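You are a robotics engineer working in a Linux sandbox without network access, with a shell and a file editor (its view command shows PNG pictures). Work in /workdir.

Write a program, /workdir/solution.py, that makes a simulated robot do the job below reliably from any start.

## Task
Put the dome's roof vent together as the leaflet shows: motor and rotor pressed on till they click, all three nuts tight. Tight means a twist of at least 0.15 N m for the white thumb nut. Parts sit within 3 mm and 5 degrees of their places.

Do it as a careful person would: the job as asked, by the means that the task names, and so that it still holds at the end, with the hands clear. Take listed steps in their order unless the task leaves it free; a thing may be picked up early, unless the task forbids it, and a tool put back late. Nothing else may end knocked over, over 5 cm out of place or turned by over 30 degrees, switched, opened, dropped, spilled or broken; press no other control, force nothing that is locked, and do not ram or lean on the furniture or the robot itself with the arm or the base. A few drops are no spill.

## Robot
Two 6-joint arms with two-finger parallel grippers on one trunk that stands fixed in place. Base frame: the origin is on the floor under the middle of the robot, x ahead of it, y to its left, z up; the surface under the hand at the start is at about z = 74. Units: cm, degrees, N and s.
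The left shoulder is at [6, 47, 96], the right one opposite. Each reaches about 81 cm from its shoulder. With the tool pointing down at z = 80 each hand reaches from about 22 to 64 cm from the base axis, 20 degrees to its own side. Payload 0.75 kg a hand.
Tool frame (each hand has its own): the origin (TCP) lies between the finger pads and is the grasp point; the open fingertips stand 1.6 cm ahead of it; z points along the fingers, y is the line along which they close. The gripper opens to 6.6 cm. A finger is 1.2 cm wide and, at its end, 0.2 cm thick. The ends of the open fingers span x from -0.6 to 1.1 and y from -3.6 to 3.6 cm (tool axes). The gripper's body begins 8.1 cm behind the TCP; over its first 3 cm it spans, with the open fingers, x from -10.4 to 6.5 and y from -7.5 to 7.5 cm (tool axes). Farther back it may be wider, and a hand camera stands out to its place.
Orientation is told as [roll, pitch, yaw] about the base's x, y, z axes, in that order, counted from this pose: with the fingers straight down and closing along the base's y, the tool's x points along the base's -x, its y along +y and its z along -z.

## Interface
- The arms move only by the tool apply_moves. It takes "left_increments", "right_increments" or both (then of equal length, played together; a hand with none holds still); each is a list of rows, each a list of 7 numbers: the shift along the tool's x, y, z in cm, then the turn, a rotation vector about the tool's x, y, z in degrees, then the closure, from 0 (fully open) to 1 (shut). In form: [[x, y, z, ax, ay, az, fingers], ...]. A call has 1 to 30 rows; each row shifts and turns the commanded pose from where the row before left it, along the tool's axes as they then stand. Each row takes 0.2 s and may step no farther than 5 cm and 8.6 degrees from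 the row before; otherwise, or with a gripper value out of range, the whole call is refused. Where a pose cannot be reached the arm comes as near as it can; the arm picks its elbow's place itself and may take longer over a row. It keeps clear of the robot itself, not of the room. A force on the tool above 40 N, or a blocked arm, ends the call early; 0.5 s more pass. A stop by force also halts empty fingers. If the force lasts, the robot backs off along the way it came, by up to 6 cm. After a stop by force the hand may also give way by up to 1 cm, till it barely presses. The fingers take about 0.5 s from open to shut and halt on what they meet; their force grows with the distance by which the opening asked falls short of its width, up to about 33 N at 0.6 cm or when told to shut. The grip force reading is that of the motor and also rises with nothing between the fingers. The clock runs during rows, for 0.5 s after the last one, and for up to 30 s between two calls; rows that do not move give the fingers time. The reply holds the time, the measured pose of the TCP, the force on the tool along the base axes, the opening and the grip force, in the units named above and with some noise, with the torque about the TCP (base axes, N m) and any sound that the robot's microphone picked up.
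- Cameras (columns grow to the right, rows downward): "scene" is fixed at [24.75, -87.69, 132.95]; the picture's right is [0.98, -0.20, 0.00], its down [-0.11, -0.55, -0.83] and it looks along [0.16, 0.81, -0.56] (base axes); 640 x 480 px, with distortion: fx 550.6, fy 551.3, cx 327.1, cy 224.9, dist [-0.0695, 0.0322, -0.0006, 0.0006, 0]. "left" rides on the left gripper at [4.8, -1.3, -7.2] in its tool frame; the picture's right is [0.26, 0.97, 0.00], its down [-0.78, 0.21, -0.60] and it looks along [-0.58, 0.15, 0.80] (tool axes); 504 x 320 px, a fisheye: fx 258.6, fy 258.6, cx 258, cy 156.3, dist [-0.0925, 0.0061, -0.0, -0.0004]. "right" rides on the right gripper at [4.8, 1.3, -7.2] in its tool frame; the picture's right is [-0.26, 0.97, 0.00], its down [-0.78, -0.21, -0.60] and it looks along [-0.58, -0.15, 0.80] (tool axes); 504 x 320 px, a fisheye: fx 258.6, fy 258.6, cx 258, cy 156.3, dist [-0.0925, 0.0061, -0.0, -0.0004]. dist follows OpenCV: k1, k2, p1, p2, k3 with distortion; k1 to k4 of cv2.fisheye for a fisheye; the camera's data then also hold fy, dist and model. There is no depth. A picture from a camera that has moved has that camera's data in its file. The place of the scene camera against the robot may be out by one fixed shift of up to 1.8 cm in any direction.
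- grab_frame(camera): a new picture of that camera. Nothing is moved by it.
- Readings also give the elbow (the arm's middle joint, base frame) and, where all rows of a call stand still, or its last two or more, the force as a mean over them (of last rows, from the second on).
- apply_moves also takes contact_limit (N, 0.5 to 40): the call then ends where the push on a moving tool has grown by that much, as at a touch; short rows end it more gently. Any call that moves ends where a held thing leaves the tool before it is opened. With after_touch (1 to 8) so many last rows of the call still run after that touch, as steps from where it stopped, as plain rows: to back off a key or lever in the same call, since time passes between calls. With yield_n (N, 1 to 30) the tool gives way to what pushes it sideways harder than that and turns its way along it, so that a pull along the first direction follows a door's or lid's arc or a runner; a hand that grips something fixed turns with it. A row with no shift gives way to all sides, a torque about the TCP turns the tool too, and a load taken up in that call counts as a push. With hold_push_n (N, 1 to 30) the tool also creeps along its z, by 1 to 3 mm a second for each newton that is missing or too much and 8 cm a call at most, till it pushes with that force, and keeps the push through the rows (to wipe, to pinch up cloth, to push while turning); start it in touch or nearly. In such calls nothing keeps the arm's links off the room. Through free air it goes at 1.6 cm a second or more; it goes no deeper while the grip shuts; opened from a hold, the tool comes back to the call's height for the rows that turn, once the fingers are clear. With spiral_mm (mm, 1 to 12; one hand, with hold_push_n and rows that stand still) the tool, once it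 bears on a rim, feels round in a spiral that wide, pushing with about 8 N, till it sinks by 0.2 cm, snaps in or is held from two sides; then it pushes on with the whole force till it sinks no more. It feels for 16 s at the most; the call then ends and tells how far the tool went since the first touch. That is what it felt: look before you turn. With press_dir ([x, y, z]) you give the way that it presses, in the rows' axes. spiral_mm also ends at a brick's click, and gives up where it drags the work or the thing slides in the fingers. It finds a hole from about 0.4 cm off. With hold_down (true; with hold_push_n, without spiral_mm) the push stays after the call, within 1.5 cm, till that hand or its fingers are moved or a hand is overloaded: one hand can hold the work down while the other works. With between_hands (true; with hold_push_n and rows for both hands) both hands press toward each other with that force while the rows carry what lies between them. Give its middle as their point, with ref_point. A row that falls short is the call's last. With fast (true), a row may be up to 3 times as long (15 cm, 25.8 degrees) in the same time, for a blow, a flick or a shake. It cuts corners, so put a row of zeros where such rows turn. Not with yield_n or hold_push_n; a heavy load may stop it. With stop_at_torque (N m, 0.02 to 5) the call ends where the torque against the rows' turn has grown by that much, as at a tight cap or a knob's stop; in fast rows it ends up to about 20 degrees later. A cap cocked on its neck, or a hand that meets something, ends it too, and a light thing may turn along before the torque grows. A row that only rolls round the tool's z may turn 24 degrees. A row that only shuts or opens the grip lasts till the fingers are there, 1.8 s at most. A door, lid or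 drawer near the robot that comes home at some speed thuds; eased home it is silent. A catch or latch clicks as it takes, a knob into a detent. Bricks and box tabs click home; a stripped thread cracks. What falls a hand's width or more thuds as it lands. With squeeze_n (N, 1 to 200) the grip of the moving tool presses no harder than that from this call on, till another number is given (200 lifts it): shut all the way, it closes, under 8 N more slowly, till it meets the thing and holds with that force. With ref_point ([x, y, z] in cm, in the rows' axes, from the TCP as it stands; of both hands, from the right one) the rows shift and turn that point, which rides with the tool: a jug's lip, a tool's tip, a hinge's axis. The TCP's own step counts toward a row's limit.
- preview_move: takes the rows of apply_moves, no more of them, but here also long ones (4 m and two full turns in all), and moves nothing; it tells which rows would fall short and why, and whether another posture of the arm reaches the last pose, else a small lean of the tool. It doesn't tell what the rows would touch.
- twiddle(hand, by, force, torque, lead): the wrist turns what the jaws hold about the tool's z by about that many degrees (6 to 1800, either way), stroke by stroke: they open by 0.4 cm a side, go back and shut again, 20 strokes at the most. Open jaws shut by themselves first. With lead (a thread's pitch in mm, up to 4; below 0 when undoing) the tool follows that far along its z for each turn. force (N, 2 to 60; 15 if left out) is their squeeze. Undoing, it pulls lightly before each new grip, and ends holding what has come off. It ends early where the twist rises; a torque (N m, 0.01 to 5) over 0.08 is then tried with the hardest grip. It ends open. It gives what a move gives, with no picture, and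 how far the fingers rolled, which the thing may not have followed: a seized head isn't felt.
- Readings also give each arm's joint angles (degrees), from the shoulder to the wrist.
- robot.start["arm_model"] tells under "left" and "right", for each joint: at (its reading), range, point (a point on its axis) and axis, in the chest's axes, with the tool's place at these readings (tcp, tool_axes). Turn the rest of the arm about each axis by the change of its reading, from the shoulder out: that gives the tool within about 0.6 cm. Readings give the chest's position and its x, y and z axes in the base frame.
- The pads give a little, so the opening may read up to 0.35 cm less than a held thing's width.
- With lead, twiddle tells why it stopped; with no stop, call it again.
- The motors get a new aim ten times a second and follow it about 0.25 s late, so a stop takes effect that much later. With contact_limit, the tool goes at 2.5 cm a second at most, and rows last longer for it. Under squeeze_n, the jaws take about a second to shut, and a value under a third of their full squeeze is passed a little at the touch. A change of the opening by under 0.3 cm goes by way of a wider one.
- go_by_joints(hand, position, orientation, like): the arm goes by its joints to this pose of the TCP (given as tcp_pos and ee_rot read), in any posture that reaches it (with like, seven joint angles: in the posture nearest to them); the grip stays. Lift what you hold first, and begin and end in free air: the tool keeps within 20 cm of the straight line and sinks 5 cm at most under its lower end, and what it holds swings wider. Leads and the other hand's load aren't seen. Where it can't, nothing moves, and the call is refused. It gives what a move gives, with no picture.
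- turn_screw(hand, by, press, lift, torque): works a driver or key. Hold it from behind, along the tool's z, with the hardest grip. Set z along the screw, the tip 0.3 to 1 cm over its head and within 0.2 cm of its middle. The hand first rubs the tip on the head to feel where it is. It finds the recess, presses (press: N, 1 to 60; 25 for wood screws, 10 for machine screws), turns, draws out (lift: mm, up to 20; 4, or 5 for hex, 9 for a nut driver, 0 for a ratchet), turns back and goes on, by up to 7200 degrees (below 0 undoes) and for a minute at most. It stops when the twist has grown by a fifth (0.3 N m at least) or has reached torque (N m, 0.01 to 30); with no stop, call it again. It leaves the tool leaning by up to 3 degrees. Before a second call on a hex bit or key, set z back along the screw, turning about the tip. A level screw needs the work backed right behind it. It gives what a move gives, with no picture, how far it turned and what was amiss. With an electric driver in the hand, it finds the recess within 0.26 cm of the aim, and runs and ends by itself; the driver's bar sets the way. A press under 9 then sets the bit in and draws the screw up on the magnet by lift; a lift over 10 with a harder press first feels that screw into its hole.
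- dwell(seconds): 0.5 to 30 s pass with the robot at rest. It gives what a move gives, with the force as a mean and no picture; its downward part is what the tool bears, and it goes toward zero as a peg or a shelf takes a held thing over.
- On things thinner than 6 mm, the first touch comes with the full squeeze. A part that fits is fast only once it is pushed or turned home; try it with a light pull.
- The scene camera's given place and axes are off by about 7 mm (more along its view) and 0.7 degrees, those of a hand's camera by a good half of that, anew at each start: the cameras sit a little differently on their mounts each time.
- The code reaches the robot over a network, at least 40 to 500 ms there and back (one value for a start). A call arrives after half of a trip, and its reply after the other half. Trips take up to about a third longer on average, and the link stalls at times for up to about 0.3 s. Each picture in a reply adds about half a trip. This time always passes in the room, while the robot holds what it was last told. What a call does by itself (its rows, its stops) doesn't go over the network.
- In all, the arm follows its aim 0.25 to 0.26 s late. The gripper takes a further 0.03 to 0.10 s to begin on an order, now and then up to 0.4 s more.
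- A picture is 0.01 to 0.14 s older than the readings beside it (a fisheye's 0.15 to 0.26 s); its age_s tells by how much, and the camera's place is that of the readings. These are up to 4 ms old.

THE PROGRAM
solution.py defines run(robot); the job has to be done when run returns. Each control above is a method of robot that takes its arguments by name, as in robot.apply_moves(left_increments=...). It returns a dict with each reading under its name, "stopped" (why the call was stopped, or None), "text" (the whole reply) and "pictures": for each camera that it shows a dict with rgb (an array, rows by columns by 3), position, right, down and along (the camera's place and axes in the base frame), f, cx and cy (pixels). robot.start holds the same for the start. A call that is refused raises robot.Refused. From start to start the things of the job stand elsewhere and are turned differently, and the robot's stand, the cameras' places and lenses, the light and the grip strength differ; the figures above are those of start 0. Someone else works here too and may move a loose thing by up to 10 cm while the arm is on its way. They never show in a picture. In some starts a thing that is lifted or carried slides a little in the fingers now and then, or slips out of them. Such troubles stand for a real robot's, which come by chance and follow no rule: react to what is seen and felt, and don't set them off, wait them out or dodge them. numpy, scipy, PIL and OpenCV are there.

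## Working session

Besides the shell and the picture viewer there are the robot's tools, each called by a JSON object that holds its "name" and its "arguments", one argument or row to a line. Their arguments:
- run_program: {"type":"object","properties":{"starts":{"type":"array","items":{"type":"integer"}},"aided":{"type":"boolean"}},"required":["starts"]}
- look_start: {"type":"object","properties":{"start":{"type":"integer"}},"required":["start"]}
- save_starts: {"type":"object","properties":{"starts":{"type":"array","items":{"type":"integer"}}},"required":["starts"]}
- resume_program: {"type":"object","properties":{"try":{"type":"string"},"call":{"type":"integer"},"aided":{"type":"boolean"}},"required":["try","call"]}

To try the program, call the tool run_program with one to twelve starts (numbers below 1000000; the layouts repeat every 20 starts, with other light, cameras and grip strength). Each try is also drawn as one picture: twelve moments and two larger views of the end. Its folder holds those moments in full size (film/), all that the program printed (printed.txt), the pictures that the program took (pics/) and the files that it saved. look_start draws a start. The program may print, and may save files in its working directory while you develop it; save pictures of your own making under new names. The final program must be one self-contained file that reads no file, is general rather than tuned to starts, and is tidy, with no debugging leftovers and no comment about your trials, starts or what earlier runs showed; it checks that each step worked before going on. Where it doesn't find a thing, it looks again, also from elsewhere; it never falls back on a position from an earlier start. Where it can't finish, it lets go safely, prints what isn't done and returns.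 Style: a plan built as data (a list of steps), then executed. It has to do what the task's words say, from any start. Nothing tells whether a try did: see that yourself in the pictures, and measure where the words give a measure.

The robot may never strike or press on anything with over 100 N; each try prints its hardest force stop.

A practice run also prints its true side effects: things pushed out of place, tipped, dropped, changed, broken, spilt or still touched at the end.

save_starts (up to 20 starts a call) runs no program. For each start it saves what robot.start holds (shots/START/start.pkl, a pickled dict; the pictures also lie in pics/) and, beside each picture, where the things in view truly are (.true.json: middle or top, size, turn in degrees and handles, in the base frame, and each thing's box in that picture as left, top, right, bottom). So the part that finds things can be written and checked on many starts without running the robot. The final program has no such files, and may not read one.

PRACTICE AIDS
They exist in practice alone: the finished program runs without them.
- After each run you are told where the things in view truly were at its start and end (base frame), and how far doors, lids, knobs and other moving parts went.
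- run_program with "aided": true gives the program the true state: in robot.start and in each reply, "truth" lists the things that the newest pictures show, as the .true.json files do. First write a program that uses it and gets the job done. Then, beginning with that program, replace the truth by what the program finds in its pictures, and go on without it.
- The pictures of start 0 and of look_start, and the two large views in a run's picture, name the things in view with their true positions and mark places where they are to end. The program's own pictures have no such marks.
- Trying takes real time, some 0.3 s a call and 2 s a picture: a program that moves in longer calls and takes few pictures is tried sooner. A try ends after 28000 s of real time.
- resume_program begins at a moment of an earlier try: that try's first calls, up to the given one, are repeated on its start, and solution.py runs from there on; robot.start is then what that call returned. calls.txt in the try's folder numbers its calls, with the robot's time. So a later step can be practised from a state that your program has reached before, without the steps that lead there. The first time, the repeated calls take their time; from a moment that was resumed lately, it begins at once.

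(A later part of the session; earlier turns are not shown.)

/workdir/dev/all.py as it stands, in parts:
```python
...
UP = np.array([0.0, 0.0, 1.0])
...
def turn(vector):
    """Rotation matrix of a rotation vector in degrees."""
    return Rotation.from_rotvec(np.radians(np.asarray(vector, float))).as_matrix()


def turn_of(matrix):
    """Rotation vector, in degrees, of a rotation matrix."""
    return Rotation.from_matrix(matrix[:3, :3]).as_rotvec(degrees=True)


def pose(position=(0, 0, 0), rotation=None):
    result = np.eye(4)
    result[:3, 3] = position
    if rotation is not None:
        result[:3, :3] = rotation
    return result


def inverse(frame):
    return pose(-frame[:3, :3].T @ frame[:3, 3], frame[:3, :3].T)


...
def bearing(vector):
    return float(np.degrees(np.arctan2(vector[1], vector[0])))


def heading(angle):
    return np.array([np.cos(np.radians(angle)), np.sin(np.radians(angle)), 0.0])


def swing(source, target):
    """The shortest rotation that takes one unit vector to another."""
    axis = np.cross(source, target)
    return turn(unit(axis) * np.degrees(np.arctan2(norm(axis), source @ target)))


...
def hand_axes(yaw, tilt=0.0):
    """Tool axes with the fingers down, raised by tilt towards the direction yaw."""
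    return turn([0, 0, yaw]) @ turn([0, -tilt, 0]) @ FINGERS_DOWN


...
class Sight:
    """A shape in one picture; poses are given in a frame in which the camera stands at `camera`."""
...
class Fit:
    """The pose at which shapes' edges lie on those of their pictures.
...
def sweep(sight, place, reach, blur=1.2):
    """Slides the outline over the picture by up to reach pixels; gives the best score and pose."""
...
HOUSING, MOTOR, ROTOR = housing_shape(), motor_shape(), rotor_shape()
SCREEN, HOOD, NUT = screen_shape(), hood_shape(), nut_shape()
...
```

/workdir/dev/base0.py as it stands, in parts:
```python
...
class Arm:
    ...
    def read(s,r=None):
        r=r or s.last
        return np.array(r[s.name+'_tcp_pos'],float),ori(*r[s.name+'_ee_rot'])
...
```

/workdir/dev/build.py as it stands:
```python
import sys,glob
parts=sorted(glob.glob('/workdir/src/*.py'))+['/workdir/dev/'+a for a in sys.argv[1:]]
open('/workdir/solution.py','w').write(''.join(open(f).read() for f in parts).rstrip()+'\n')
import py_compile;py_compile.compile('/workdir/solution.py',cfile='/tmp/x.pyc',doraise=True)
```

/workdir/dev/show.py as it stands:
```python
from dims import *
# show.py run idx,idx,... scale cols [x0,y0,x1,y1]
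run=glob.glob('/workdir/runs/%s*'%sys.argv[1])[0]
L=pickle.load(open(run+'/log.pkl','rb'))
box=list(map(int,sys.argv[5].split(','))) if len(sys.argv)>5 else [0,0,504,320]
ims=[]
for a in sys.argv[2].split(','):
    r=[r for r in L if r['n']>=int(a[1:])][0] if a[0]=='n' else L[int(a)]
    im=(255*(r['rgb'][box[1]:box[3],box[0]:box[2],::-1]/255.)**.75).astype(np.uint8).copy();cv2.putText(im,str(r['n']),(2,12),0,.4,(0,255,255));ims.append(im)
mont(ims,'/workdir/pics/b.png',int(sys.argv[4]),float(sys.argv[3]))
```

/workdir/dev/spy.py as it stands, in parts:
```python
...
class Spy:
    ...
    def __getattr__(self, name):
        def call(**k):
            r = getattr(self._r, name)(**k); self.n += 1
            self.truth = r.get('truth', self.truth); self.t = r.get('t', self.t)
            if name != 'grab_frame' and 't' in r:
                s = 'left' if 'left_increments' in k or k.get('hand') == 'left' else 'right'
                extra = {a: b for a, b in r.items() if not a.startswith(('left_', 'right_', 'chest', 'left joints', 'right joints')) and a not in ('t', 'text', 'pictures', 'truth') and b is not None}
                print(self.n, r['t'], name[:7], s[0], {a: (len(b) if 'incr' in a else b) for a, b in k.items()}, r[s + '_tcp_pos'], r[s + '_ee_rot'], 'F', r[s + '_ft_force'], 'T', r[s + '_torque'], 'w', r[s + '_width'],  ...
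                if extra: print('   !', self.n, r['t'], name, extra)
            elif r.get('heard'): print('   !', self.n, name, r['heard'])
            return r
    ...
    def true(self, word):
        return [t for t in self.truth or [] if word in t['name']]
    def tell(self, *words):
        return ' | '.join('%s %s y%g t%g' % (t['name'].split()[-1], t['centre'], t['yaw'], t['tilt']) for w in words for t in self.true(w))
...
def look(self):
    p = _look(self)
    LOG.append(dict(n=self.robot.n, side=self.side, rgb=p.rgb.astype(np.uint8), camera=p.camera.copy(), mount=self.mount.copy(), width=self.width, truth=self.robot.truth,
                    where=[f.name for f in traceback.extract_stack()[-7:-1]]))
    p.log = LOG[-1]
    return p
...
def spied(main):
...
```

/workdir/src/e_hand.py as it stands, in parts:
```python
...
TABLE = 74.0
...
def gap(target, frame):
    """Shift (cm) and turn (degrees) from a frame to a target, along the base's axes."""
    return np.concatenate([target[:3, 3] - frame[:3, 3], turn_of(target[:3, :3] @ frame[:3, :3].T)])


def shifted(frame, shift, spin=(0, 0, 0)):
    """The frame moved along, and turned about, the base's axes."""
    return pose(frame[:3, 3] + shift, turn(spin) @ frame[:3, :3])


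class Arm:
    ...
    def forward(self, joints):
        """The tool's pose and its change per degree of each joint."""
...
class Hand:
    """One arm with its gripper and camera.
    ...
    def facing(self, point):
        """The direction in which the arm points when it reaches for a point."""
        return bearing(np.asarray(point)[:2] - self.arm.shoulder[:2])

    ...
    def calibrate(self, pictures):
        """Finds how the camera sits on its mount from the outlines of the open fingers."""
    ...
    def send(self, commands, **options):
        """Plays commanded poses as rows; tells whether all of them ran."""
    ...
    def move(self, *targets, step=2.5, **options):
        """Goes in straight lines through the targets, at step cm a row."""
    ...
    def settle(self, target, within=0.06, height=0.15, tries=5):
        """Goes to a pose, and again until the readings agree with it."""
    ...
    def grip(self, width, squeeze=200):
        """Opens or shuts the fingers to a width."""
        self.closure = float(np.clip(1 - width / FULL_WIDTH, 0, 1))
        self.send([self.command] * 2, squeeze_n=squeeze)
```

View /workdir/start0/pics/000_scene.png

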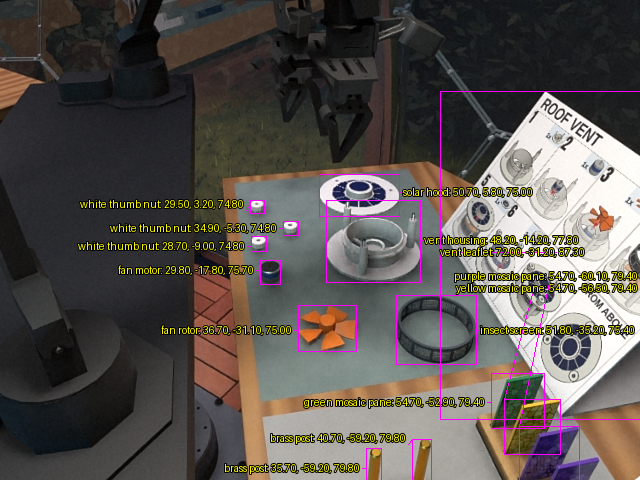

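```bash
cd /workdir && cat dev/x2.py; cat runs/006_start0/moves.txt | cut -c1-260 | tail -20; ls runs/006_start0 runs/007_start0; tail -15 runs/006_start0/calls.txt | cut -c1-200; python3 -c "
import json
for t in json.load(open('shots/0/pics/000_scene.true.json')): print(t)
" | cut -c1-300; cat dev/mont.py
```

```text
def main(robot):
    R, L = Hand(robot, 'right'), Hand(robot, 'left')
    old = pickle.load(open('/workdir/runs/006_start0/log.pkl','rb'))
    R.mount = old[0]['mount']; R.bias = np.array([0,.4,.05,2.55,-1.52,0])
    def st(tag): print(tag, R.tool[:3,3], R.joints, R.force, robot.tell('motor','housing'))
    def raw(rows, **k):
        R.take(robot.apply_moves(right_increments=rows, **k)); robot.grab_frame(camera='right'); st(str(k)+str(rows[0]))
    st('start')
    raw([[0,0,.3,0,0,0,1]]*8, contact_limit=4); print(R.reply['text'])
    raw([[0,0,0,0,0,0,1]]*2)
    raw([[0,0,0,0,0,0,1]]*10, hold_push_n=6)
    raw([[0,0,0,0,0,0,1]]*2)
    raw([[0,0,0,0,0,0,1]]*10, hold_push_n=12)
    raw([[0,0,0,0,0,0,1]]*2)
    raw([[0,0,0,0,0,0,1]]*10, hold_push_n=18, spiral_mm=3)
    raw([[0,0,0,0,0,0,1]]*2)
    raw([[0,0,0,0,0,0,.3]]*2)
    raw([[0,0,-1,0,0,0,.3]]*3)
    raw([[0,0,1,0,0,0,.3]]*2)
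run = spied(main)
40 43.4 apply_m r {'right_increments': 1} [48.49, -13.96, 78.9] [-2.5, 0.7, 39.0] F [-0.8, -0.8, -0.2] T [0.03, 0.06, -0.04] w 3.06 32.9 
42 44.8 apply_m r {'right_increments': 1} [48.46, -13.93, 78.89] [-2.5, 0.7, 39.1] F [-4.8, -4.5, 0.7] T [-0.1, 0.15, -0.03] w 3.06 33.1 
44 46.2 apply_m r {'right_increments': 1} [48.51, -13.83, 78.67] [-2.4, 0.6, 39.1] F [-9.7, -7.7, 0.4] T [0.07, -0.11, 0.01] w 3.06 32.5 
46 47.6 apply_m r {'right_increments': 1} [48.51, -13.85, 78.48] [-2.4, 0.7, 39.1] F [-8.4, -6.2, 2.9] T [-0.12, 0.09, 0.03] w 3.06 32.7 
48 49.1 apply_m r {'right_increments': 1} [48.59, -13.87, 78.42] [-2.4, 0.8, 39.0] F [-10.1, -7.6, 5.0] T [-0.13, 0.24, -0.02] w 3.06 33.1 
50 50.6 apply_m r {'right_increments': 1} [48.62, -13.87, 78.41] [-2.4, 0.7, 39.0] F [-12.1, -11.7, 8.3] T [-0.06, 0.13, 0.02] w 3.06 32.7 
52 52.0 apply_m r {'right_increments': 1} [48.64, -13.87, 78.38] [-2.4, 0.7, 39.0] F [-14.0, -12.6, 12.5] T [-0.12, 0.19, -0.02] w 3.06 32.7 
54 53.4 apply_m r {'right_increments': 1} [48.68, -13.85, 78.36] [-2.4, 0.6, 39.0] F [-16.4, -14.8, 17.3] T [-0.15, 0.27, -0.01] w 3.06 33.3 
56 54.8 apply_m r {'right_increments': 1} [48.75, -13.81, 78.36] [-2.4, 0.5, 39.0] F [-11.6, -10.2, 19.5] T [-0.26, 0.38, -0.01] w 3.06 32.2 
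58 56.3 apply_m r {'right_increments': 1} [48.79, -13.78, 78.01] [-2.4, 0.5, 39.0] F [-9.7, -7.5, 11.6] T [-0.07, 0.09, 0.01] w 3.09 32.7 
60 57.7 apply_m r {'right_increments': 1} [48.89, -13.67, 77.51] [-2.4, 0.1, 39.1] F [-7.5, -6.6, 13.2] T [-0.2, 0.25, -0.02] w 3.06 33.1 
62 59.2 apply_m r {'right_increments': 1} [48.9, -13.66, 77.51] [-2.4, 0.1, 39.1] F [-9.0, -8.1, 15.9] T [-0.26, 0.37, -0.03] w 3.06 33.0 
64 60.6 apply_m r {'right_increments': 1} [48.91, -13.66, 77.51] [-2.4, 0.0, 39.1] F [-12.3, -9.2, 18.8] T [-0.25, 0.44, 0.04] w 3.06 32.9 
66 62.0 apply_m r {'right_increments': 1} [48.92, -13.66, 77.5] [-2.4, 0.0, 39.1] F [-14.6, -11.9, 22.8] T [-0.28, 0.46, -0.03] w 3.06 32.9 
68 63.5 apply_m r {'right_increments': 1} [48.97, -13.63, 77.43] [-2.4, -0.1, 39.0] F [-12.1, -10.5, 24.0] T [-0.32, 0.45, 0.0] w 3.06 33.1 
70 64.9 apply_m r {'right_increments': 1} [49.03, -13.59, 77.3] [-2.4, -0.4, 39.0] F [-15.0, -12.9, 24.8] T [-0.36, 0.5, -0.01] w 3.06 32.9 
72 66.3 apply_m r {'right_increments': 1} [49.05, -13.58, 77.28] [-2.4, -0.4, 39.0] F [-13.7, -12.5, 27.8] T [-0.33, 0.6, -0.02] w 3.06 32.9 
75 68.3 apply_m r {'right_increments': 1} [48.54, -13.98, 77.33] [-2.4, 1.5, 38.9] F [2.5, 0.9, -1.6] T [0.19, -0.26, 0.0] w 3.06 33.2 {'heard': 'pop'}
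76 69.7 apply_m r {'right_increments': 2, 'squeeze_n': 200} [48.53, -14.02, 77.39] [-2.4, 1.7, 38.9] F [5.7, 4.2, -2.4] T [-0.04, -0.01, 0.02] w 4.47 0.0 
77 71.6 apply_m r {'right_increments': 5} [48.51, -14.08, 86.31] [-2.5, 1.6, 38.8] F [-2.3, -1.1, -4.5] T [0.11, -0.19, 0.01] w 4.47 0.1 
runs/006_start0:
calls.txt
film
film.png
log.pkl
moves.txt
out.txt
pics
printed.txt
solution.py

runs/007_start0:
calls.txt
film
film.png
log.pkl
moves.txt
out.txt
pics
printed.txt
solution.py
65 60.9 s grab_frame
66 62.0 s apply_moves
67 62.3 s grab_frame
68 63.5 s apply_moves
69 63.8 s grab_frame
70 64.9 s apply_moves
71 65.2 s grab_frame
72 66.3 s apply_moves
73 66.6 s grab_frame
74 67.1 s grab_frame
75 68.3 s apply_moves
76 69.7 s apply_moves
77 71.6 s apply_moves
78 71.8 s grab_frame
79 72.2 s grab_frame
time_s
things
import sys,cv2,numpy as np
def mont(ims,out,cols=2,s=1.5):
    ims=[cv2.resize(i,None,fx=s,fy=s,interpolation=cv2.INTER_CUBIC if s>1 else cv2.INTER_AREA) for i in ims]
    H=max(i.shape[0] for i in ims);W=max(i.shape[1] for i in ims)
    rows=-(-len(ims)//cols);M=np.zeros((rows*H,cols*W,3),np.uint8)
    for k,i in enumerate(ims): M[k//cols*H:k//cols*H+i.shape[0],k%cols*W:k%cols*W+i.shape[1]]=i
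    cv2.imwrite(out,M)
if __name__=='__main__':
    out,cols,s=sys.argv[1],int(sys.argv[2]),float(sys.argv[3])
    mont([cv2.imread(f) for f in sys.argv[4:]],out,cols,s)
```

```bash
cd /workdir && cat > dev/xlib.py <<'EOF'
def level(hand, place):
    """bias update so that a thing seen at place stands level on the table"""
    tool, J = hand.arm.forward(hand.joints + hand.bias)
    inhand = inverse(tool) @ place
    J = J.copy(); J[:3] += np.radians(np.cross(J[3:].T, place[:3, 3] - tool[:3, 3])).T
    miss = np.r_[TABLE - place[2, 3], turn_of(swing(place[:3, 2], UP))[:2]]
    Hm = J[2:5]; P = hand.bias_spread + np.diag([0, .1, .1, .1, .1, 0]) ** 2
    K = P @ Hm.T @ np.linalg.inv(Hm @ P @ Hm.T + np.diag([.04, .25, .25]) ** 2)
    hand.bias = hand.bias + K @ miss; hand.bias_spread = P - K @ Hm @ P
    return hand.tool @ inhand
def see(P, shape, guess, spread, reach=16, covers=()):
    S = Sight(P, shape, covers=covers)
    return Fit([S], sweep(S, guess, reach)[1] if reach else guess, spread, (4, 3, 2, 2), expected=guess)
def desc(T): return '%s %s' % (T[:3, 3], turn_of(T))
class X:
    def __init__(s, robot, resume=None):
        s.robot = robot
        s.R, s.L = Hand(robot, 'right'), Hand(robot, 'left')
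        if resume:
            d = pickle.load(open('/workdir/runs/' + resume + '.pkl', 'rb'))
            for h in (s.R, s.L): h.__dict__.update(d.pop(h.side))
            robot.n = d.pop('n') + 4
            s.__dict__.update(d)
        else:
            for h in (s.R, s.L): print(h.calibrate([robot.start['pictures'][h.side]]), h.mount[:3, 3])
    def check(s, name):
        d = {k: v for k, v in s.__dict__.items() if k not in ('robot', 'R', 'L')}
        for h in (s.R, s.L): d[h.side] = {k: getattr(h, k) for k in ('bias', 'bias_spread', 'lag', 'command', 'closure', 'mount')}
        d['n'] = s.robot.n
        pickle.dump(d, open(name + '.pkl', 'wb')); print('CHECK', name, s.robot.n)
    def hint(s, w, i=0):
        if not s.robot.true(w): s.robot.grab_frame(camera='scene')
        t = s.robot.true(w)[i]; return pose([*t['centre'][:2], TABLE], turn([0, 0, t['yaw'] + (144 if w == 'rotor' else 90)]))
    def survey(s):
        R, L = s.R, s.L
        H = s.hint('housing'); s.yaw = yaw = R.facing(H[:3, 3])
        R.move(pose(H[:3, 3] + 14 * UP - 2 * heading(yaw), hand_axes(yaw)))
        f = see(R.look(), HOUSING, H, [1, 1, 1, 3, 3, 3], 36); s.H = level(R, f.place); print('housing', f.score, desc(s.H), R.bias)
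        ly = L.facing(H[:3, 3])
        L.move(pose(H[:3, 3] + 13 * UP - 15 * heading(ly), hand_axes(ly - 15, 25)))
        f = see(L.look(), HOUSING, H, [1, 1, 1, 3, 3, 3], 36); s.HL = level(L, f.place); print('housing L', f.score, desc(s.HL), L.bias, L.joints)
    def pick(s, R, word, shape, tip, ahead, opening=6.6, yawfree=.1, i=0, tilt=0):
        robot = s.robot
        M = s.hint(word, i); ym = R.facing(M[:3, 3])
        def grasp(M, up): return pose(M[:3, 3] + (tip + up) * UP + (ahead - .37) * heading(ym), hand_axes(ym, tilt)) @ pose([-.37, 0, -1.6])
        R.closure = 1 - opening / 6.6
        R.move(grasp(M, 10), grasp(M, 6)); R.look()
        if word != 'nut': M = s.hint(word); ym = R.facing(M[:3, 3]); R.move(grasp(M, 6))
        for up in (3, 1.2, 0):
            P = R.look(); f = see(P, shape, M, [1, 1, .4, .5, .5, yawfree], 30 if up == 3 else 10); M = pose(f.place[:3, 3], turn([0, 0, bearing(f.place[:3, 0])])); print(word, f.score, desc(f.place), robot.tell(word))
            print(R.settle(grasp(M, up), .1), gap(grasp(M, up), R.tool))
        f = see(R.look(), shape, M, [1, 1, .4, .5, .5, yawfree], 6); print('before', f.score, desc(inverse(R.tool) @ f.place))
        R.grip(0)
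        f = see(R.look(), shape, M, [1, 1, .4, 2, 2, yawfree], 8); s.G = G = inverse(R.tool) @ f.place; print('held', f.score, G[:3, 3], G[:3, 2], R.width, robot.tell(word))
        R.move(shifted(R.tool, 9 * UP))
    def over(s, z):
        T = pose(s.H[:3, 3] + z * UP, hand_axes(s.yaw)); T[:3, :3] = swing(T[:3, :3] @ s.G[:3, 2], UP) @ T[:3, :3]
        return shifted(T, -T[:3, :3] @ s.G[:3, 3])
    def watch(s, word, shape, yawfree=.1, tag=''):
        R = s.R
        P = R.look(); f = see(P, shape, R.tool @ s.G, [.2, .2, .2, 1, 1, yawfree], 4); s.G = G = inverse(R.tool) @ f.place
        g = see(P, HOUSING, s.H, [1, 1, 1, 1, 1, 3], 10, [(shape, f.place)]); print(tag, 'n', s.robot.n, round(f.score, 2), G[:3, 3], G[:3, 2], round(g.score, 2), desc(inverse(g.place) @ f.place), s.robot.tell(word, 'housing')); s.H = level(R, g.place)
    def bring(s, word, shape, zs, yawfree=.1):
        s.R.move(s.over(10), s.over(zs[0]))
        for z in zs[1:]:
            s.watch(word, shape, yawfree, z)
            print(s.R.settle(s.over(z)), gap(s.over(z), s.R.tool))
        s.watch(word, shape, yawfree)
    def press(s, n, mm, R=None, **k):
        R = R or s.R
        R.send([R.command] * 5, hold_push_n=n, spiral_mm=mm, **k); R.command = R.arm.forward(R.joints)[0]
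EOF
cat > dev/x4.py <<'EOF'
def main(robot):
    s = X(robot); R, L = s.R, s.L
    s.survey()
    s.pick(R, 'motor', MOTOR, 1.3, .3)
    s.bring('motor', MOTOR, (6, 3, 1.7))
    R.move(s.over(1.0), step=.3); s.press(18, 3); s.watch('motor', MOTOR)
    R.grip(4.5); R.move(shifted(R.tool, 4 * UP)); R.look(); R.move(shifted(R.tool, 6 * UP)); R.look(); L.look(); print(robot.tell('motor', 'housing'))
    s.check('motor')
    s.pick(R, 'rotor', ROTOR, 1.2, .35, yawfree=10)
    s.bring('rotor', ROTOR, (7, 5, 4.3), 3); L.look()
    s.check('rotor_over')
    R.move(s.over(3.7), step=.3); s.watch('rotor', ROTOR, 3); s.press(18, 3); s.watch('rotor', ROTOR, 3); L.look()
    R.grip(4.5); R.move(shifted(R.tool, 4 * UP)); R.look(); R.move(shifted(R.tool, 6 * UP)); R.look(); L.look(); print(robot.tell('rotor', 'motor', 'housing'))
    s.check('rotor')
    s.pick(R, 'screen', SCREEN, 1.4, .35)
run = spied(main)
EOF
sed -i "/s.pick(R, 'screen'/d" dev/x4.py
python3 dev/build.py spy.py xlib.py x4.py
```

```text
(no output)
```

{"name": "run_program", "arguments": {
  "starts": [0,1],
  "aided": true
}}

```text
start 0: the program ran to its end; ended at 89 s after 81 calls; force stops 0; side effects: none; picture: runs/009_start0/film.png
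truly, at the start (base frame, cm): vent housing middle [48.2, -14.2, 77.8], turned -90.0 degrees; insect screen middle [51.8, -35.2, 75.4], turned -86.0 degrees; solar hood middle [50.7, 5.8, 75.0], turned -90.0 degrees; fan motor middle [29.8, -17.8, 75.7], turned -105.0 degrees; fan rotor middle [36.7, -31.1, 75.0], turned -90.0 degrees; white thumb nut middle [29.5, 3.2, 74.8], turned -123.0 degrees; white thumb nut middle [28.7, -9.0, 74.8], turned -67.0 degrees; white thumb nut middle [34.9, -5.3, 74.8], turned -82.0 degrees; brass post middle [35.7, -59.2, 79.8], turned -90.0 degrees; brass post middle [40.7, -59.2, 79.8], turned -90.0 degrees; green mosaic pane middle [54.7, -52.9, 79.4], turned 0.0 degrees; yellow mosaic pane middle [54.7, -56.5, 79.4], turned 0.0 degrees; vent leaflet middle [72.0, -31.2, 87.3], turned -90.0 degrees; brass post middle [35.7, -64.2, 79.8], turned -90.0 degrees; brass post middle [40.7, -64.2, 79.8], turned -90.0 degrees; purple mosaic pane middle [54.7, -60.1, 79.4], turned 0.0 degrees
truly, at the end (base frame, cm): vent housing middle [48.2, -14.2, 77.8], turned -90.0 degrees; insect screen middle [51.8, -35.2, 75.4], turned -86.0 degrees; solar hood middle [50.7, 5.8, 75.0], turned -90.0 degrees; fan motor middle [48.2, -14.2, 76.5], turned -119.0 degrees; fan rotor middle [48.2, -14.1, 78.2], turned -83.0 degrees; white thumb nut middle [29.5, 3.2, 74.8], turned -123.0 degrees; white thumb nut middle [28.7, -9.0, 74.8], turned -67.0 degrees; white thumb nut middle [34.9, -5.3, 74.8], turned -82.0 degrees; vent leaflet middle [72.0, -31.2, 87.3], turned -90.0 degrees; green mosaic pane middle [54.7, -52.9, 79.4], turned 0.0 degrees; yellow mosaic pane middle [54.7, -56.5, 79.4], turned 0.0 degrees
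rotor [48.2, -14.1, 78.2] y-83 t0 | motor [48.2, -14.2, 76.5] y-119 t0 | housing [48.2, -14.2, 77.8] y-90 t0
CHECK rotor 81

start 1: the program ran to its end; ended at 80 s after 81 calls; force stops 0; side effects: none; picture: runs/009_start1/film.png
truly, at the start (base frame, cm): vent housing middle [48.2, -14.2, 77.8], turned -90.0 degrees; insect screen middle [49.8, -37.2, 75.4], turned -58.0 degrees; solar hood middle [50.7, 5.8, 75.0], turned -90.0 degrees; fan motor middle [30.2, -18.9, 75.7], turned -105.0 degrees; fan rotor middle [34.1, -29.2, 75.0], turned -83.0 degrees; white thumb nut middle [27.8, -2.6, 74.8], turned -61.0 degrees; white thumb nut middle [28.6, -9.8, 74.8], turned -63.0 degrees; white thumb nut middle [36.7, -2.0, 74.8], turned -111.0 degrees; brass post middle [35.7, -59.2, 79.8], turned -90.0 degrees; brass post middle [40.7, -59.2, 79.8], turned -90.0 degrees; green mosaic pane middle [54.7, -52.9, 79.4], turned 0.0 degrees; yellow mosaic pane middle [54.7, -56.5, 79.4], turned 0.0 degrees; brass post middle [35.7, -64.2, 79.8], turned -90.0 degrees; brass post middle [40.7, -64.2, 79.8], turned -90.0 degrees; purple mosaic pane middle [54.7, -60.1, 79.4], turned 0.0 degrees; post holder middle [38.2, -64.2, 74.9], turned -90.0 degrees
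truly, at the end (base frame, cm): vent housing middle [48.4, -14.0, 77.8], turned -90.0 degrees; insect screen middle [49.8, -37.2, 75.4], turned -58.0 degrees; solar hood middle [50.7, 5.8, 75.0], turned -90.0 degrees; fan motor middle [48.4, -14.0, 76.5], turned -122.0 degrees; fan rotor middle [48.3, -13.9, 78.4], turned -80.0 degrees; white thumb nut middle [27.8, -2.6, 74.8], turned -61.0 degrees; white thumb nut middle [28.6, -9.8, 74.8], turned -63.0 degrees; white thumb nut middle [36.7, -2.0, 74.8], turned -111.0 degrees; vent leaflet middle [72.0, -31.2, 87.3], turned -90.0 degrees; green mosaic pane middle [54.7, -52.9, 79.4], turned 0.0 degrees; yellow mosaic pane middle [54.7, -56.5, 79.4], turned 0.0 degrees
rotor [48.3, -13.9, 78.4] y-80 t0 | motor [48.4, -14.0, 76.5] y-122 t0 | housing [48.4, -14.0, 77.8] y-90 t0
CHECK rotor 81
```

```bash
cd /workdir && cat runs/009_start0/out.txt | cut -c1-330; echo; tail -32 runs/009_start1/out.txt | cut -c1-400; cd dev; python3 show.py 009_start0 n38,n41,n57,n70,n73,n75,n78,n80,n81 1.2 3
```

```text
True [ 4.57  1.41 -7.65]
True [ 4.63 -1.18 -7.16]
housing 0.8603148065420059 [ 48.13 -13.45  74.04] [-0.06  0.   -1.14] [ 0.    0.4   0.05  2.55 -1.52 -0.  ]
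housing L 0.7618286889926776 [ 47.47 -14.03  74.05] [-0.05 -0.    1.97] [ 0.    0.41  0.52 -0.53  2.55  0.01] [ 52.89  37.75  72.9   10.45  45.53 -23.43]
motor 0.807826201875892 [ 29.76 -17.21  73.5 ] [ -0.02   0.04 -15.  ] motor [29.8, -17.8, 75.7] y-105 t0
True [ 0.06  0.04 -0.04  0.26 -0.33 -0.14]
motor 0.8596665369404533 [ 29.71 -17.23  73.5 ] [ -0.08  -0.07 -15.  ] motor [29.8, -17.8, 75.7] y-105 t0
True [-0.05  0.07  0.06  0.14  0.15 -0.04]
motor 0.8402148995596824 [ 29.68 -17.23  73.62] [  0.05  -0.02 -15.  ] motor [29.8, -17.8, 75.7] y-105 t0
True [-0.06  0.04  0.06 -0.05  0.25 -0.28]
before 0.7793467693087377 [0.32 0.09 2.87] [  98.05 -150.79    0.06]
held 0.8311135817531852 [ 0.2  -0.04  2.86] [ 0.02 -0.   -1.  ] 3.06 motor [29.8, -17.9, 75.7] y-105 t0
3 n 20 0.81 [ 0.23 -0.03  2.78] [ 0.02  0.   -1.  ] 0.85 [ 0.08 -0.13  5.71] [ -0.42   0.23 -27.39] motor [48.2, -14.3, 81.9] y-119 t2 | housing [48.2, -14.2, 77.8] y-90 t0
False [ 0.1   0.07  0.27  0.15 -0.06 -0.1 ]
1.7 n 26 0.74 [ 0.23 -0.02  2.75] [ 0.02  0.   -1.  ] 0.87 [-0.03 -0.08  2.86] [ -0.51  -0.01 -27.21] motor [48.1, -14.3, 79.1] y-118 t1 | housing [48.2, -14.2, 77.8] y-90 t0
True [-0.05  0.02 -0.15  0.35  0.13  0.05]
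 n 30 0.8 [ 0.23 -0.05  2.79] [ 0.02  0.01 -1.  ] 0.85 [ 0.09 -0.03  1.83] [ -0.59  -0.18 -27.37] motor [48.2, -14.2, 78.1] y-119 t1 | housing [48.2, -14.2, 77.8] y-90 t0
   ! 32 37.2 apply_moves {'stopped': 'stopped in row 5 (right hand): it sank and bears again, or is held from two sides; the commanded pose is now the measured one', 'the right tool went since the first touch': [-0.01, 0.01, -0.09], 'heard': 'snap', 'stopped in row 5 (right hand)': 'it sank and bears again, or is held from two s
 n 33 0.85 [ 0.23 -0.03  2.75] [ 0.02  0.01 -1.  ] 0.82 [0.08 0.03 0.2 ] [  0.39  -0.2  -27.4 ] motor [48.2, -14.2, 76.5] y-119 t0 | housing [48.2, -14.2, 77.8] y-90 t0
motor [48.2, -14.2, 76.5] y-119 t0 | housing [48.2, -14.2, 77.8] y-90 t0
CHECK motor 39
rotor 0.8576553210594308 [ 36.43 -30.67  74.17] [-0.13 -0.01 52.73] rotor [36.7, -31.1, 75.0] y-90 t0
True [-0.05 -0.04  0.   -0.65  0.24  0.43]
rotor 0.7901897482590962 [ 36.41 -30.68  74.03] [-0.05  0.   52.72] rotor [36.7, -31.1, 75.0] y-90 t0
True [-0.02 -0.08  0.09 -0.02  0.57 -0.17]
rotor 0.7254101829248051 [ 36.4  -30.67  73.95] [ 0.08 -0.07 52.77] rotor [36.7, -31.1, 75.0] y-90 t0
True [-0.02 -0.01  0.09  0.28 -0.29 -0.05]
before 0.7510309520494448 [0.33 0.02 2.75] [ 39.28 175.15  -0.08]
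held 0.7391972254204209 [0.33 0.07 2.76] [ 0.01 -0.   -1.  ] 2.25 rotor [36.6, -31.1, 75.0] y-90 t0
5 n 60 0.73 [0.34 0.07 2.77] [ 0.01 -0.01 -1.  ] 0.54 [-0.14 -0.13  6.89] [-0.31 -0.04 63.78] rotor [48.2, -14.1, 82.1] y-80 t1 | housing [48.2, -14.2, 77.8] y-90 t0
False [0.1  0.02 0.01 0.05 0.02 0.04]
4.3 n 66 0.72 [0.34 0.08 2.77] [ 0.01 -0.01 -1.  ] 0.58 [-0.11 -0.04  4.99] [ 0.1   0.09 64.35] rotor [48.2, -14.1, 80.2] y-80 t1 | housing [48.2, -14.2, 77.8] y-90 t0
True [ 0.02  0.04  0.05  0.07  0.07 -0.12]
 n 69 0.74 [0.34 0.08 2.76] [ 0.01 -0.01 -1.  ] 0.6 [-0.01 -0.01  4.26] [-0.16 -0.08 64.54] rotor [48.3, -14.0, 79.5] y-80 t0 | housing [48.2, -14.2, 77.8] y-90 t0
CHECK rotor_over 70
 n 72 0.73 [0.34 0.08 2.76] [ 0.01 -0.01 -1.  ] 0.66 [-0.03  0.02  3.78] [-0.02 -0.08 64.14] rotor [48.3, -14.0, 79.0] y-80 t0 | housing [48.2, -14.2, 77.8] y-90 t0
   ! 73 82.4 apply_moves {'stopped': 'stopped in row 5 (right hand): it sank and bears again, or is held from two sides; the commanded pose is now the measured one', 'the right tool went since the first touch': [0.0, 0.02, -0.81], 'stopped in row 5 (right hand)': 'it sank and bears again, or is held from two sides; the commanded
 n 74 0.67 [0.45 0.05 2.51] [-0. -0. -1.] 0.69 [-0.12 -0.05  3.19] [-0.36  1.15 61.87] rotor [48.2, -14.1, 78.2] y-82 t6 | housing [48.2, -14.2, 77.8] y-90 t0
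rotor [48.2, -14.1, 78.2] y-83 t0 | motor [48.2, -14.2, 76.5] y-119 t0 | housing [48.2, -14.2, 77.8] y-90 t0
CHECK rotor 81

motor 0.8115243792997445 [ 30.37 -19.32  73.64] [ -0.05  -0.05 -15.  ] motor [30.2, -18.9, 75.7] y-105 t0
True [-0.02  0.01  0.04  0.01 -0.12  0.25]
before 0.8059441331467414 [0.27 0.   2.93] [-95.27 152.45  -0.  ]
held 0.8175191759693976 [ 0.26 -0.02  2.99] [ 0.01 -0.01 -1.  ] 3.07 motor [30.2, -18.9, 75.8] y-105 t0
3 n 22 0.8 [ 0.31 -0.04  2.98] [-0.  0. -1.] 0.7 [0.16 0.07 5.89] [ -0.66   0.19 -23.51] motor [48.3, -14.1, 82.1] y-121 t1 | housing [48.2, -14.2, 77.8] y-90 t0
False [-0.22 -0.12 -0.15 -0.26  0.26  0.01]
1.7 n 28 0.74 [ 0.28 -0.05  3.05] [-0.    0.01 -1.  ] 0.88 [0.27 0.18 3.03] [  0.05  -0.43 -21.45] motor [48.3, -14.1, 79.4] y-121 t0 | housing [48.2, -14.2, 77.8] y-90 t0
True [ 0.01  0.02  0.03 -0.51 -0.25  0.06]
 n 31 0.77 [ 0.32 -0.02  2.9 ] [-0.    0.01 -1.  ] 0.86 [-0.07  0.04  1.82] [  0.5    0.29 -21.68] motor [48.0, -14.2, 78.1] y-121 t1 | housing [48.2, -14.2, 77.8] y-90 t0
   ! 33 37.3 apply_moves {'stopped': 'stopped in row 5 (right hand): it sank and bears again, or is held from two sides; the commanded pose is now the measured one', 'the right tool went since the first touch': [0.18, 0.09, -0.83], 'heard': 'snap', 'stopped in row 5 (right hand)': 'it sank and bears again, or is held from two sides; the commanded pose is now the measured one'}
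 n 34 0.83 [ 0.31 -0.03  2.91] [-0.  0. -1.] 0.88 [0.13 0.08 0.14] [  1.15  -0.82 -21.24] motor [48.4, -14.0, 76.5] y-122 t0 | housing [48.4, -14.0, 77.8] y-90 t0
motor [48.4, -14.0, 76.5] y-122 t0 | housing [48.4, -14.0, 77.8] y-90 t0
CHECK motor 40
rotor 0.8602821571963184 [ 33.9  -29.74  74.18] [-0.17  0.11 55.97] rotor [34.1, -29.2, 75.0] y-83 t0
True [-0.04  0.02 -0.06  0.   -0.06  0.11]
rotor 0.8069573020301125 [ 33.94 -29.81  74.08] [-0.09 -0.02 55.97] rotor [34.1, -29.2, 75.0] y-83 t0
True [-0.02  0.07 -0.03 -0.07  0.13 -0.34]
rotor 0.7424595307868632 [ 33.94 -29.86  73.98] [-0.04 -0.06 55.98] rotor [34.1, -29.2, 75.0] y-83 t0
True [-0.04 -0.09 -0.07 -0.32  0.09 -0.06]
before 0.7198688870186887 [ 0.45 -0.05  2.9 ] [ -36.73 -176.01   -0.44]
held 0.748022325233266 [0.41 0.06 2.82] [ 0.  0. -1.] 2.23 rotor [34.0, -29.1, 75.0] y-83 t0
5 n 57 0.74 [0.42 0.06 2.84] [ 0.  0. -1.] 0.53 [ 0.06 -0.12  6.81] [-0.05  0.37 66.18] rotor [48.6, -13.9, 82.0] y-78 t1 | housing [48.4, -14.0, 77.8] y-90 t0
False [ 0.11  0.02  0.09  0.09 -0.48 -0.14]
4.3 n 63 0.72 [0.42 0.06 2.84] [ 0. -0. -1.] 0.63 [-0.1   0.    4.87] [ 0.24  0.51 66.66] rotor [48.4, -13.8, 80.1] y-78 t1 | housing [48.4, -14.0, 77.8] y-90 t0
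False [-0.03 -0.02  0.07 -0.11 -0.17  0.04]
 n 69 0.73 [0.42 0.06 2.83] [ 0. -0. -1.] 0.65 [0.   0.03 4.24] [ 0.17 -0.   66.36] rotor [48.5, -13.8, 79.5] y-78 t0 | housing [48.4, -14.0, 77.8] y-90 t0
CHECK rotor_over 70
 n 72 0.73 [0.42 0.06 2.83] [ 0. -0. -1.] 0.69 [-0.02  0.06  3.82] [ 0.01  0.11 66.49] rotor [48.5, -13.8, 79.1] y-78 t0 | housing [48.4, -14.0, 77.8] y-90 t0
   ! 73 75.4 apply_moves {'stopped': 'stopped in row 5 (right hand): it sank and bears again, or is held from two sides; the commanded pose is now the measured one', 'the right tool went since the first touch': [0.06, 0.07, -0.72], 'stopped in row 5 (right hand)': 'it sank and bears again, or is held from two sides; the commanded pose is now the measured one'}
 n 74 0.41 [0.54 0.09 2.63] [ 0.01 -0.01 -1.  ] 0.66 [-0.    0.09  3.24] [ 0.16 -1.27 64.4 ] rotor [48.5, -13.8, 78.4] y-80 t13 | housing [48.4, -14.0, 77.8] y-90 t0
rotor [48.3, -13.9, 78.4] y-80 t0 | motor [48.4, -14.0, 76.5] y-122 t0 | housing [48.4, -14.0, 77.8] y-90 t0
CHECK rotor 81
```

View /workdir/pics/b.png

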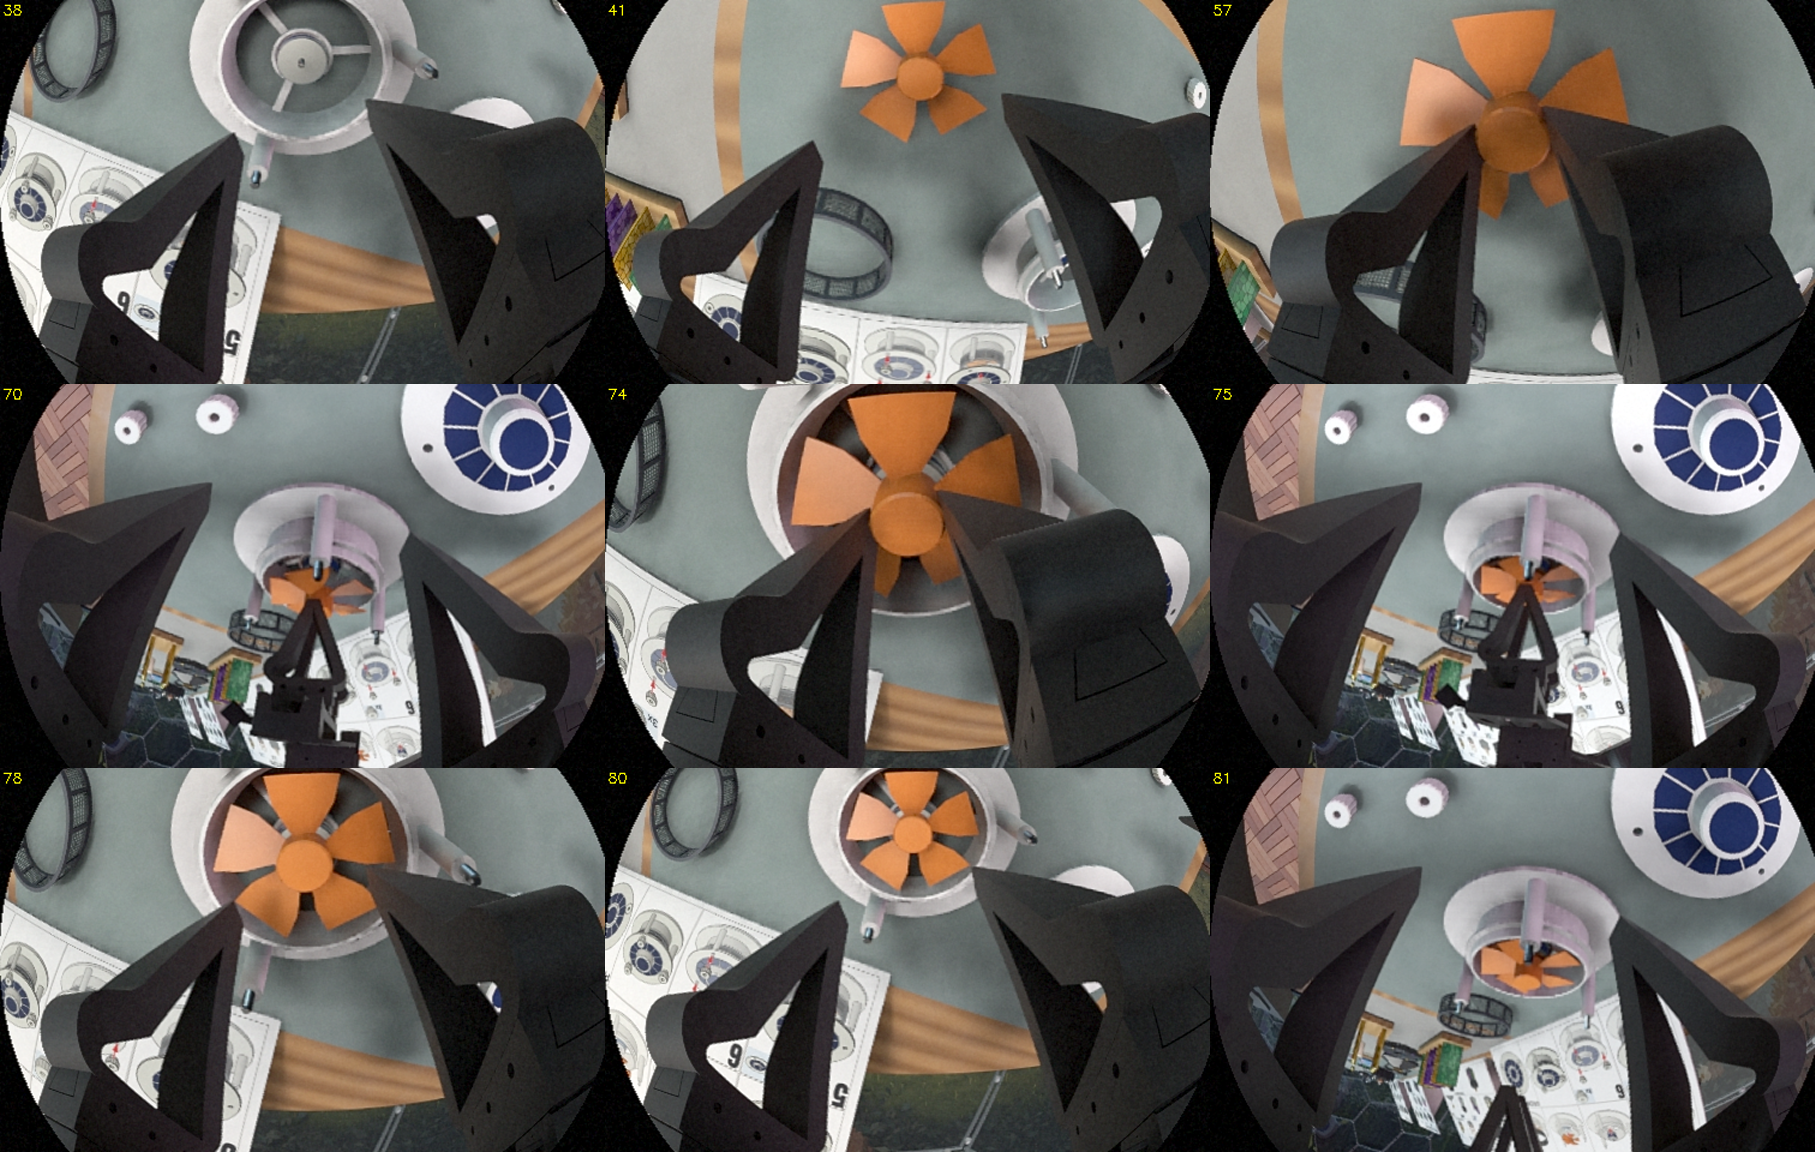

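```bash
cd /workdir && python3 - <<'EOF'
s=open('dev/xlib.py').read()
s=s.replace("def pick(s, R, word, shape, tip, ahead, opening=6.6, yawfree=.1, i=0, tilt=0):","def pick(s, R, word, shape, tip, ahead, opening=6.6, yawfree=.1, i=0, tilt=0, aside=0):")
s=s.replace("@ pose([-.37, 0, -1.6])","@ pose([-.37, -aside, -1.6])")
s=s.replace("print(robot","print(robot")
open('dev/xlib.py','w').write(s)
s=open('dev/spy.py').read()
s=s.replace("'chest', 'left joints'","'chest', 'stopped in', 'left joints'")
open('dev/spy.py','w').write(s)
EOF
cat > dev/x5.py <<'EOF'
def main(robot):
    s = X(robot, '009_start1/rotor'); R, L = s.R, s.L
    R.grip(1.0)
    def at(z): return pose(s.H[:3, 3] + z * UP, hand_axes(s.yaw)) @ pose([-.37, 0, -1.6])
    def st(): P = R.look(); print(R.tool[:3, 3], R.force, robot.tell('rotor', 'motor', 'housing'))
    R.move(at(7)); R.settle(at(5.8)); st()
    R.move(at(5.2), step=.3); st()
    for n in (8, 13, 18, 24):
        R.sounds.clear()
        s.press(n, 1); st()
        if R.sounds: break
    R.move(at(7)); st(); R.grip(4); R.move(at(9)); st(); R.move(at(13)); st(); L.look()
    s.check('rotor')
    s.pick(R, 'screen', SCREEN, 1.4, .35, 3.0, aside=5.24)
    s.bring('screen', SCREEN, (8.5, 8.0, 6.5, 5, 4.3)); L.look()
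    s.check('screen_over')
    for z in (3.7, 3.3, 3.0):
        R.move(s.over(z), step=.3); s.watch('screen', SCREEN)
    s.press(6, 3); s.watch('screen', SCREEN); L.look()
    R.grip(1.5); R.move(shifted(R.tool, 4 * UP)); R.look(); R.grip(6.6); R.move(at(11)); R.look(); L.look(); print(robot.tell('screen', 'rotor', 'motor', 'housing'))
    s.check('screen')
run = spied(main)
EOF
python3 dev/build.py spy.py xlib.py x5.py
```

```text
(no output)
```

{"name": "resume_program", "arguments": {
  "try": "runs/009_start1",
  "call": 81,
  "aided": true
}}

```text
start 1: the program ran to its end; ended at 185 s after 89 calls; force stops 0; side effects: none; picture: runs/010_start1/film.png
truly, at the start (base frame, cm): vent housing middle [48.2, -14.2, 77.8], turned -90.0 degrees; insect screen middle [49.8, -37.2, 75.4], turned -58.0 degrees; solar hood middle [50.7, 5.8, 75.0], turned -90.0 degrees; fan motor middle [30.2, -18.9, 75.7], turned -105.0 degrees; fan rotor middle [34.1, -29.2, 75.0], turned -83.0 degrees; white thumb nut middle [27.8, -2.6, 74.8], turned -61.0 degrees; white thumb nut middle [28.6, -9.8, 74.8], turned -63.0 degrees; white thumb nut middle [36.7, -2.0, 74.8], turned -111.0 degrees; brass post middle [35.7, -59.2, 79.8], turned -90.0 degrees; brass post middle [40.7, -59.2, 79.8], turned -90.0 degrees; green mosaic pane middle [54.7, -52.9, 79.4], turned 0.0 degrees; yellow mosaic pane middle [54.7, -56.5, 79.4], turned 0.0 degrees; brass post middle [35.7, -64.2, 79.8], turned -90.0 degrees; brass post middle [40.7, -64.2, 79.8], turned -90.0 degrees; purple mosaic pane middle [54.7, -60.1, 79.4], turned 0.0 degrees; post holder middle [38.2, -64.2, 74.9], turned -90.0 degrees
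truly, at the end (base frame, cm): vent housing middle [48.5, -13.3, 77.8], turned -88.0 degrees; insect screen middle [48.5, -13.2, 78.8], turned -31.0 degrees; solar hood middle [50.7, 5.8, 75.0], turned -90.0 degrees; fan motor middle [48.5, -13.3, 76.5], turned -121.0 degrees; fan rotor middle [48.4, -13.2, 78.3], turned -78.0 degrees; white thumb nut middle [27.8, -2.6, 74.8], turned -61.0 degrees; white thumb nut middle [28.6, -9.8, 74.8], turned -63.0 degrees; white thumb nut middle [36.7, -2.0, 74.8], turned -111.0 degrees; vent leaflet middle [72.0, -31.2, 87.3], turned -90.0 degrees; green mosaic pane middle [54.7, -52.9, 79.4], turned 0.0 degrees
screen [48.5, -13.2, 78.8] y-31 t0 | rotor [48.4, -13.2, 78.3] y-78 t0 | motor [48.5, -13.3, 76.5] y-121 t0 | housing [48.5, -13.3, 77.8] y-88 t0
CHECK screen 170
```

```bash
cd /workdir && cat runs/010_start1/out.txt | cut -c1-300
```

```text
[ 48.88 -14.26  81.46] [ 3.6  2.8 -1.7] rotor [48.3, -13.9, 78.4] y-80 t0 | motor [48.4, -14.0, 76.5] y-122 t0 | housing [48.4, -14.0, 77.8] y-90 t0
[ 48.78 -14.28  80.64] [-1.4 -2.3  2. ] rotor [48.3, -13.9, 78.4] y-80 t0 | motor [48.4, -14.0, 76.5] y-122 t0 | housing [48.4, -14.0, 77.8] y-90 t0
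   ! 96 108.8 apply_moves {'the right tool went since the first touch': [0.0, -0.01, 0.0], 'heard': 'snap'}
[ 48.85 -14.26  80.41] [-4.2 -2.7 11.9] rotor [48.4, -13.9, 78.3] y-80 t0 | motor [48.4, -14.0, 76.5] y-123 t0 | housing [48.4, -14.0, 77.8] y-90 t0
[ 48.64 -14.45  81.43] [-3.3 -2.6 -2.6] rotor [48.4, -13.9, 78.3] y-80 t0 | motor [48.4, -14.0, 76.5] y-123 t0 | housing [48.4, -14.0, 77.8] y-90 t0
[ 48.72 -14.55  82.9 ] [-1.3 -0.2 -4. ] rotor [48.4, -13.9, 78.3] y-80 t0 | motor [48.4, -14.0, 76.5] y-123 t0 | housing [48.4, -14.0, 77.8] y-90 t0
[ 48.76 -14.59  87.42] [-0.2 -0.3 -4. ] rotor [48.4, -13.9, 78.3] y-80 t0 | motor [48.4, -14.0, 76.5] y-123 t0 | housing [48.4, -14.0, 77.8] y-90 t0
CHECK rotor 105
screen 0.8426600843309888 [ 50.13 -37.59  74.2 ] [ 0.29 -0.13 32.  ] screen [49.8, -37.2, 75.4] y-58 t0
False [ 0.09  0.   -0.11 -0.07 -0.81 -0.18]
screen 0.8159923713854039 [ 50.15 -37.59  74.16] [ 0.3  -0.16 32.  ] screen [49.8, -37.2, 75.4] y-58 t0
True [-0.05 -0.07  0.1   0.01  0.04 -0.14]
screen 0.7959594522352981 [ 50.17 -37.57  74.13] [ 0.35 -0.19 32.  ] screen [49.8, -37.2, 75.4] y-58 t0
True [ 0.03 -0.04 -0.07 -0.04 -0.27  0.15]
before 0.7723989454236951 [0.36 5.16 3.14] [ 30.47 176.93  -0.29]
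held 0.726226068389273 [0.38 5.28 3.04] [ 0.01 -0.01 -1.  ] 0.32 screen [49.7, -37.1, 75.4] y-57 t0
8.0 n 130 0.82 [0.37 5.28 3.04] [-0. -0. -1.] 0.64 [-0.6  -0.47  8.18] [-0.53  0.92 62.12] screen [47.7, -14.3, 83.5] y-31 t1 | housing [48.4, -14.0, 77.8] y-90 t0
False [-0.11 -0.19 -0.46 -0.13  0.16 -0.04]
6.5 n 136 0.77 [0.4  5.27 3.06] [ 0.   -0.01 -1.  ] 0.62 [0.13 0.11 8.37] [ 0.16 -0.55 62.23] screen [48.5, -13.8, 83.9] y-31 t1 | housing [48.4, -14.0, 77.8] y-90 t0
False [ 0.05  0.03  0.17  0.1   0.09 -0.02]
5 n 142 0.81 [0.42 5.27 3.1 ] [ 0.01 -0.01 -1.  ] 0.55 [-0.1  -0.05  6.31] [ 0.13 -0.48 61.99] screen [48.3, -13.9, 81.8] y-31 t1 | housing [48.4, -14.0, 77.8] y-90 t0
True [ 0.02 -0.06  0.1  -0.16 -0.19 -0.03]
4.3 n 147 0.8 [0.43 5.28 3.1 ] [ 0.01 -0.01 -1.  ] 0.51 [-0.05  0.06  4.93] [ 0.21 -0.14 62.25] screen [48.4, -13.8, 80.5] y-31 t1 | housing [48.4, -14.0, 77.8] y-90 t0
False [-0.04 -0.11 -0.09 -0.   -0.17  0.16]
 n 153 0.8 [0.43 5.28 3.1 ] [ 0.01 -0.01 -1.  ] 0.46 [0.02 0.12 4.4 ] [-0.09  0.01 61.96] screen [48.5, -13.7, 79.9] y-31 t1 | housing [48.4, -14.0, 77.8] y-90 t0
CHECK screen_over 154
 n 156 0.64 [0.35 5.39 3.12] [ 0.02 -0.02 -1.  ] 0.48 [-0.02  0.07  3.55] [ 0.89 -0.38 62.36] screen [48.5, -13.9, 79.1] y-31 t1 | housing [48.4, -14.0, 77.8] y-90 t0
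 n 158 0.46 [0.51 5.37 3.23] [ 0.03 -0.03 -1.  ] 0.52 [-0.11 -0.08  3.26] [ 0.67 -0.33 62.48] screen [48.5, -13.9, 79.0] y-30 t2 | housing [48.4, -14.0, 77.8] y-90 t0
 n 160 0.48 [0.5  5.47 3.16] [ 0.02 -0.03 -1.  ] 0.52 [-0.11  0.04  3.27] [-0.28  0.33 62.1 ] screen [48.5, -13.9, 79.0] y-30 t2 | housing [48.4, -14.0, 77.8] y-90 t0
   ! 161 178.7 apply_moves {'the right tool went since the first touch': [-0.26, 0.58, -0.2]}
 n 162 0.47 [0.28 5.27 3.06] [ 0.02 -0.04 -1.  ] 0.47 [ 0.11 -0.01  3.01] [-0.35 -0.03 60.06] screen [48.5, -13.2, 78.8] y-31 t0 | housing [48.5, -13.3, 77.8] y-88 t0
screen [48.5, -13.2, 78.8] y-31 t0 | rotor [48.4, -13.2, 78.3] y-78 t0 | motor [48.5, -13.3, 76.5] y-121 t0 | housing [48.5, -13.3, 77.8] y-88 t0
CHECK screen 170
```

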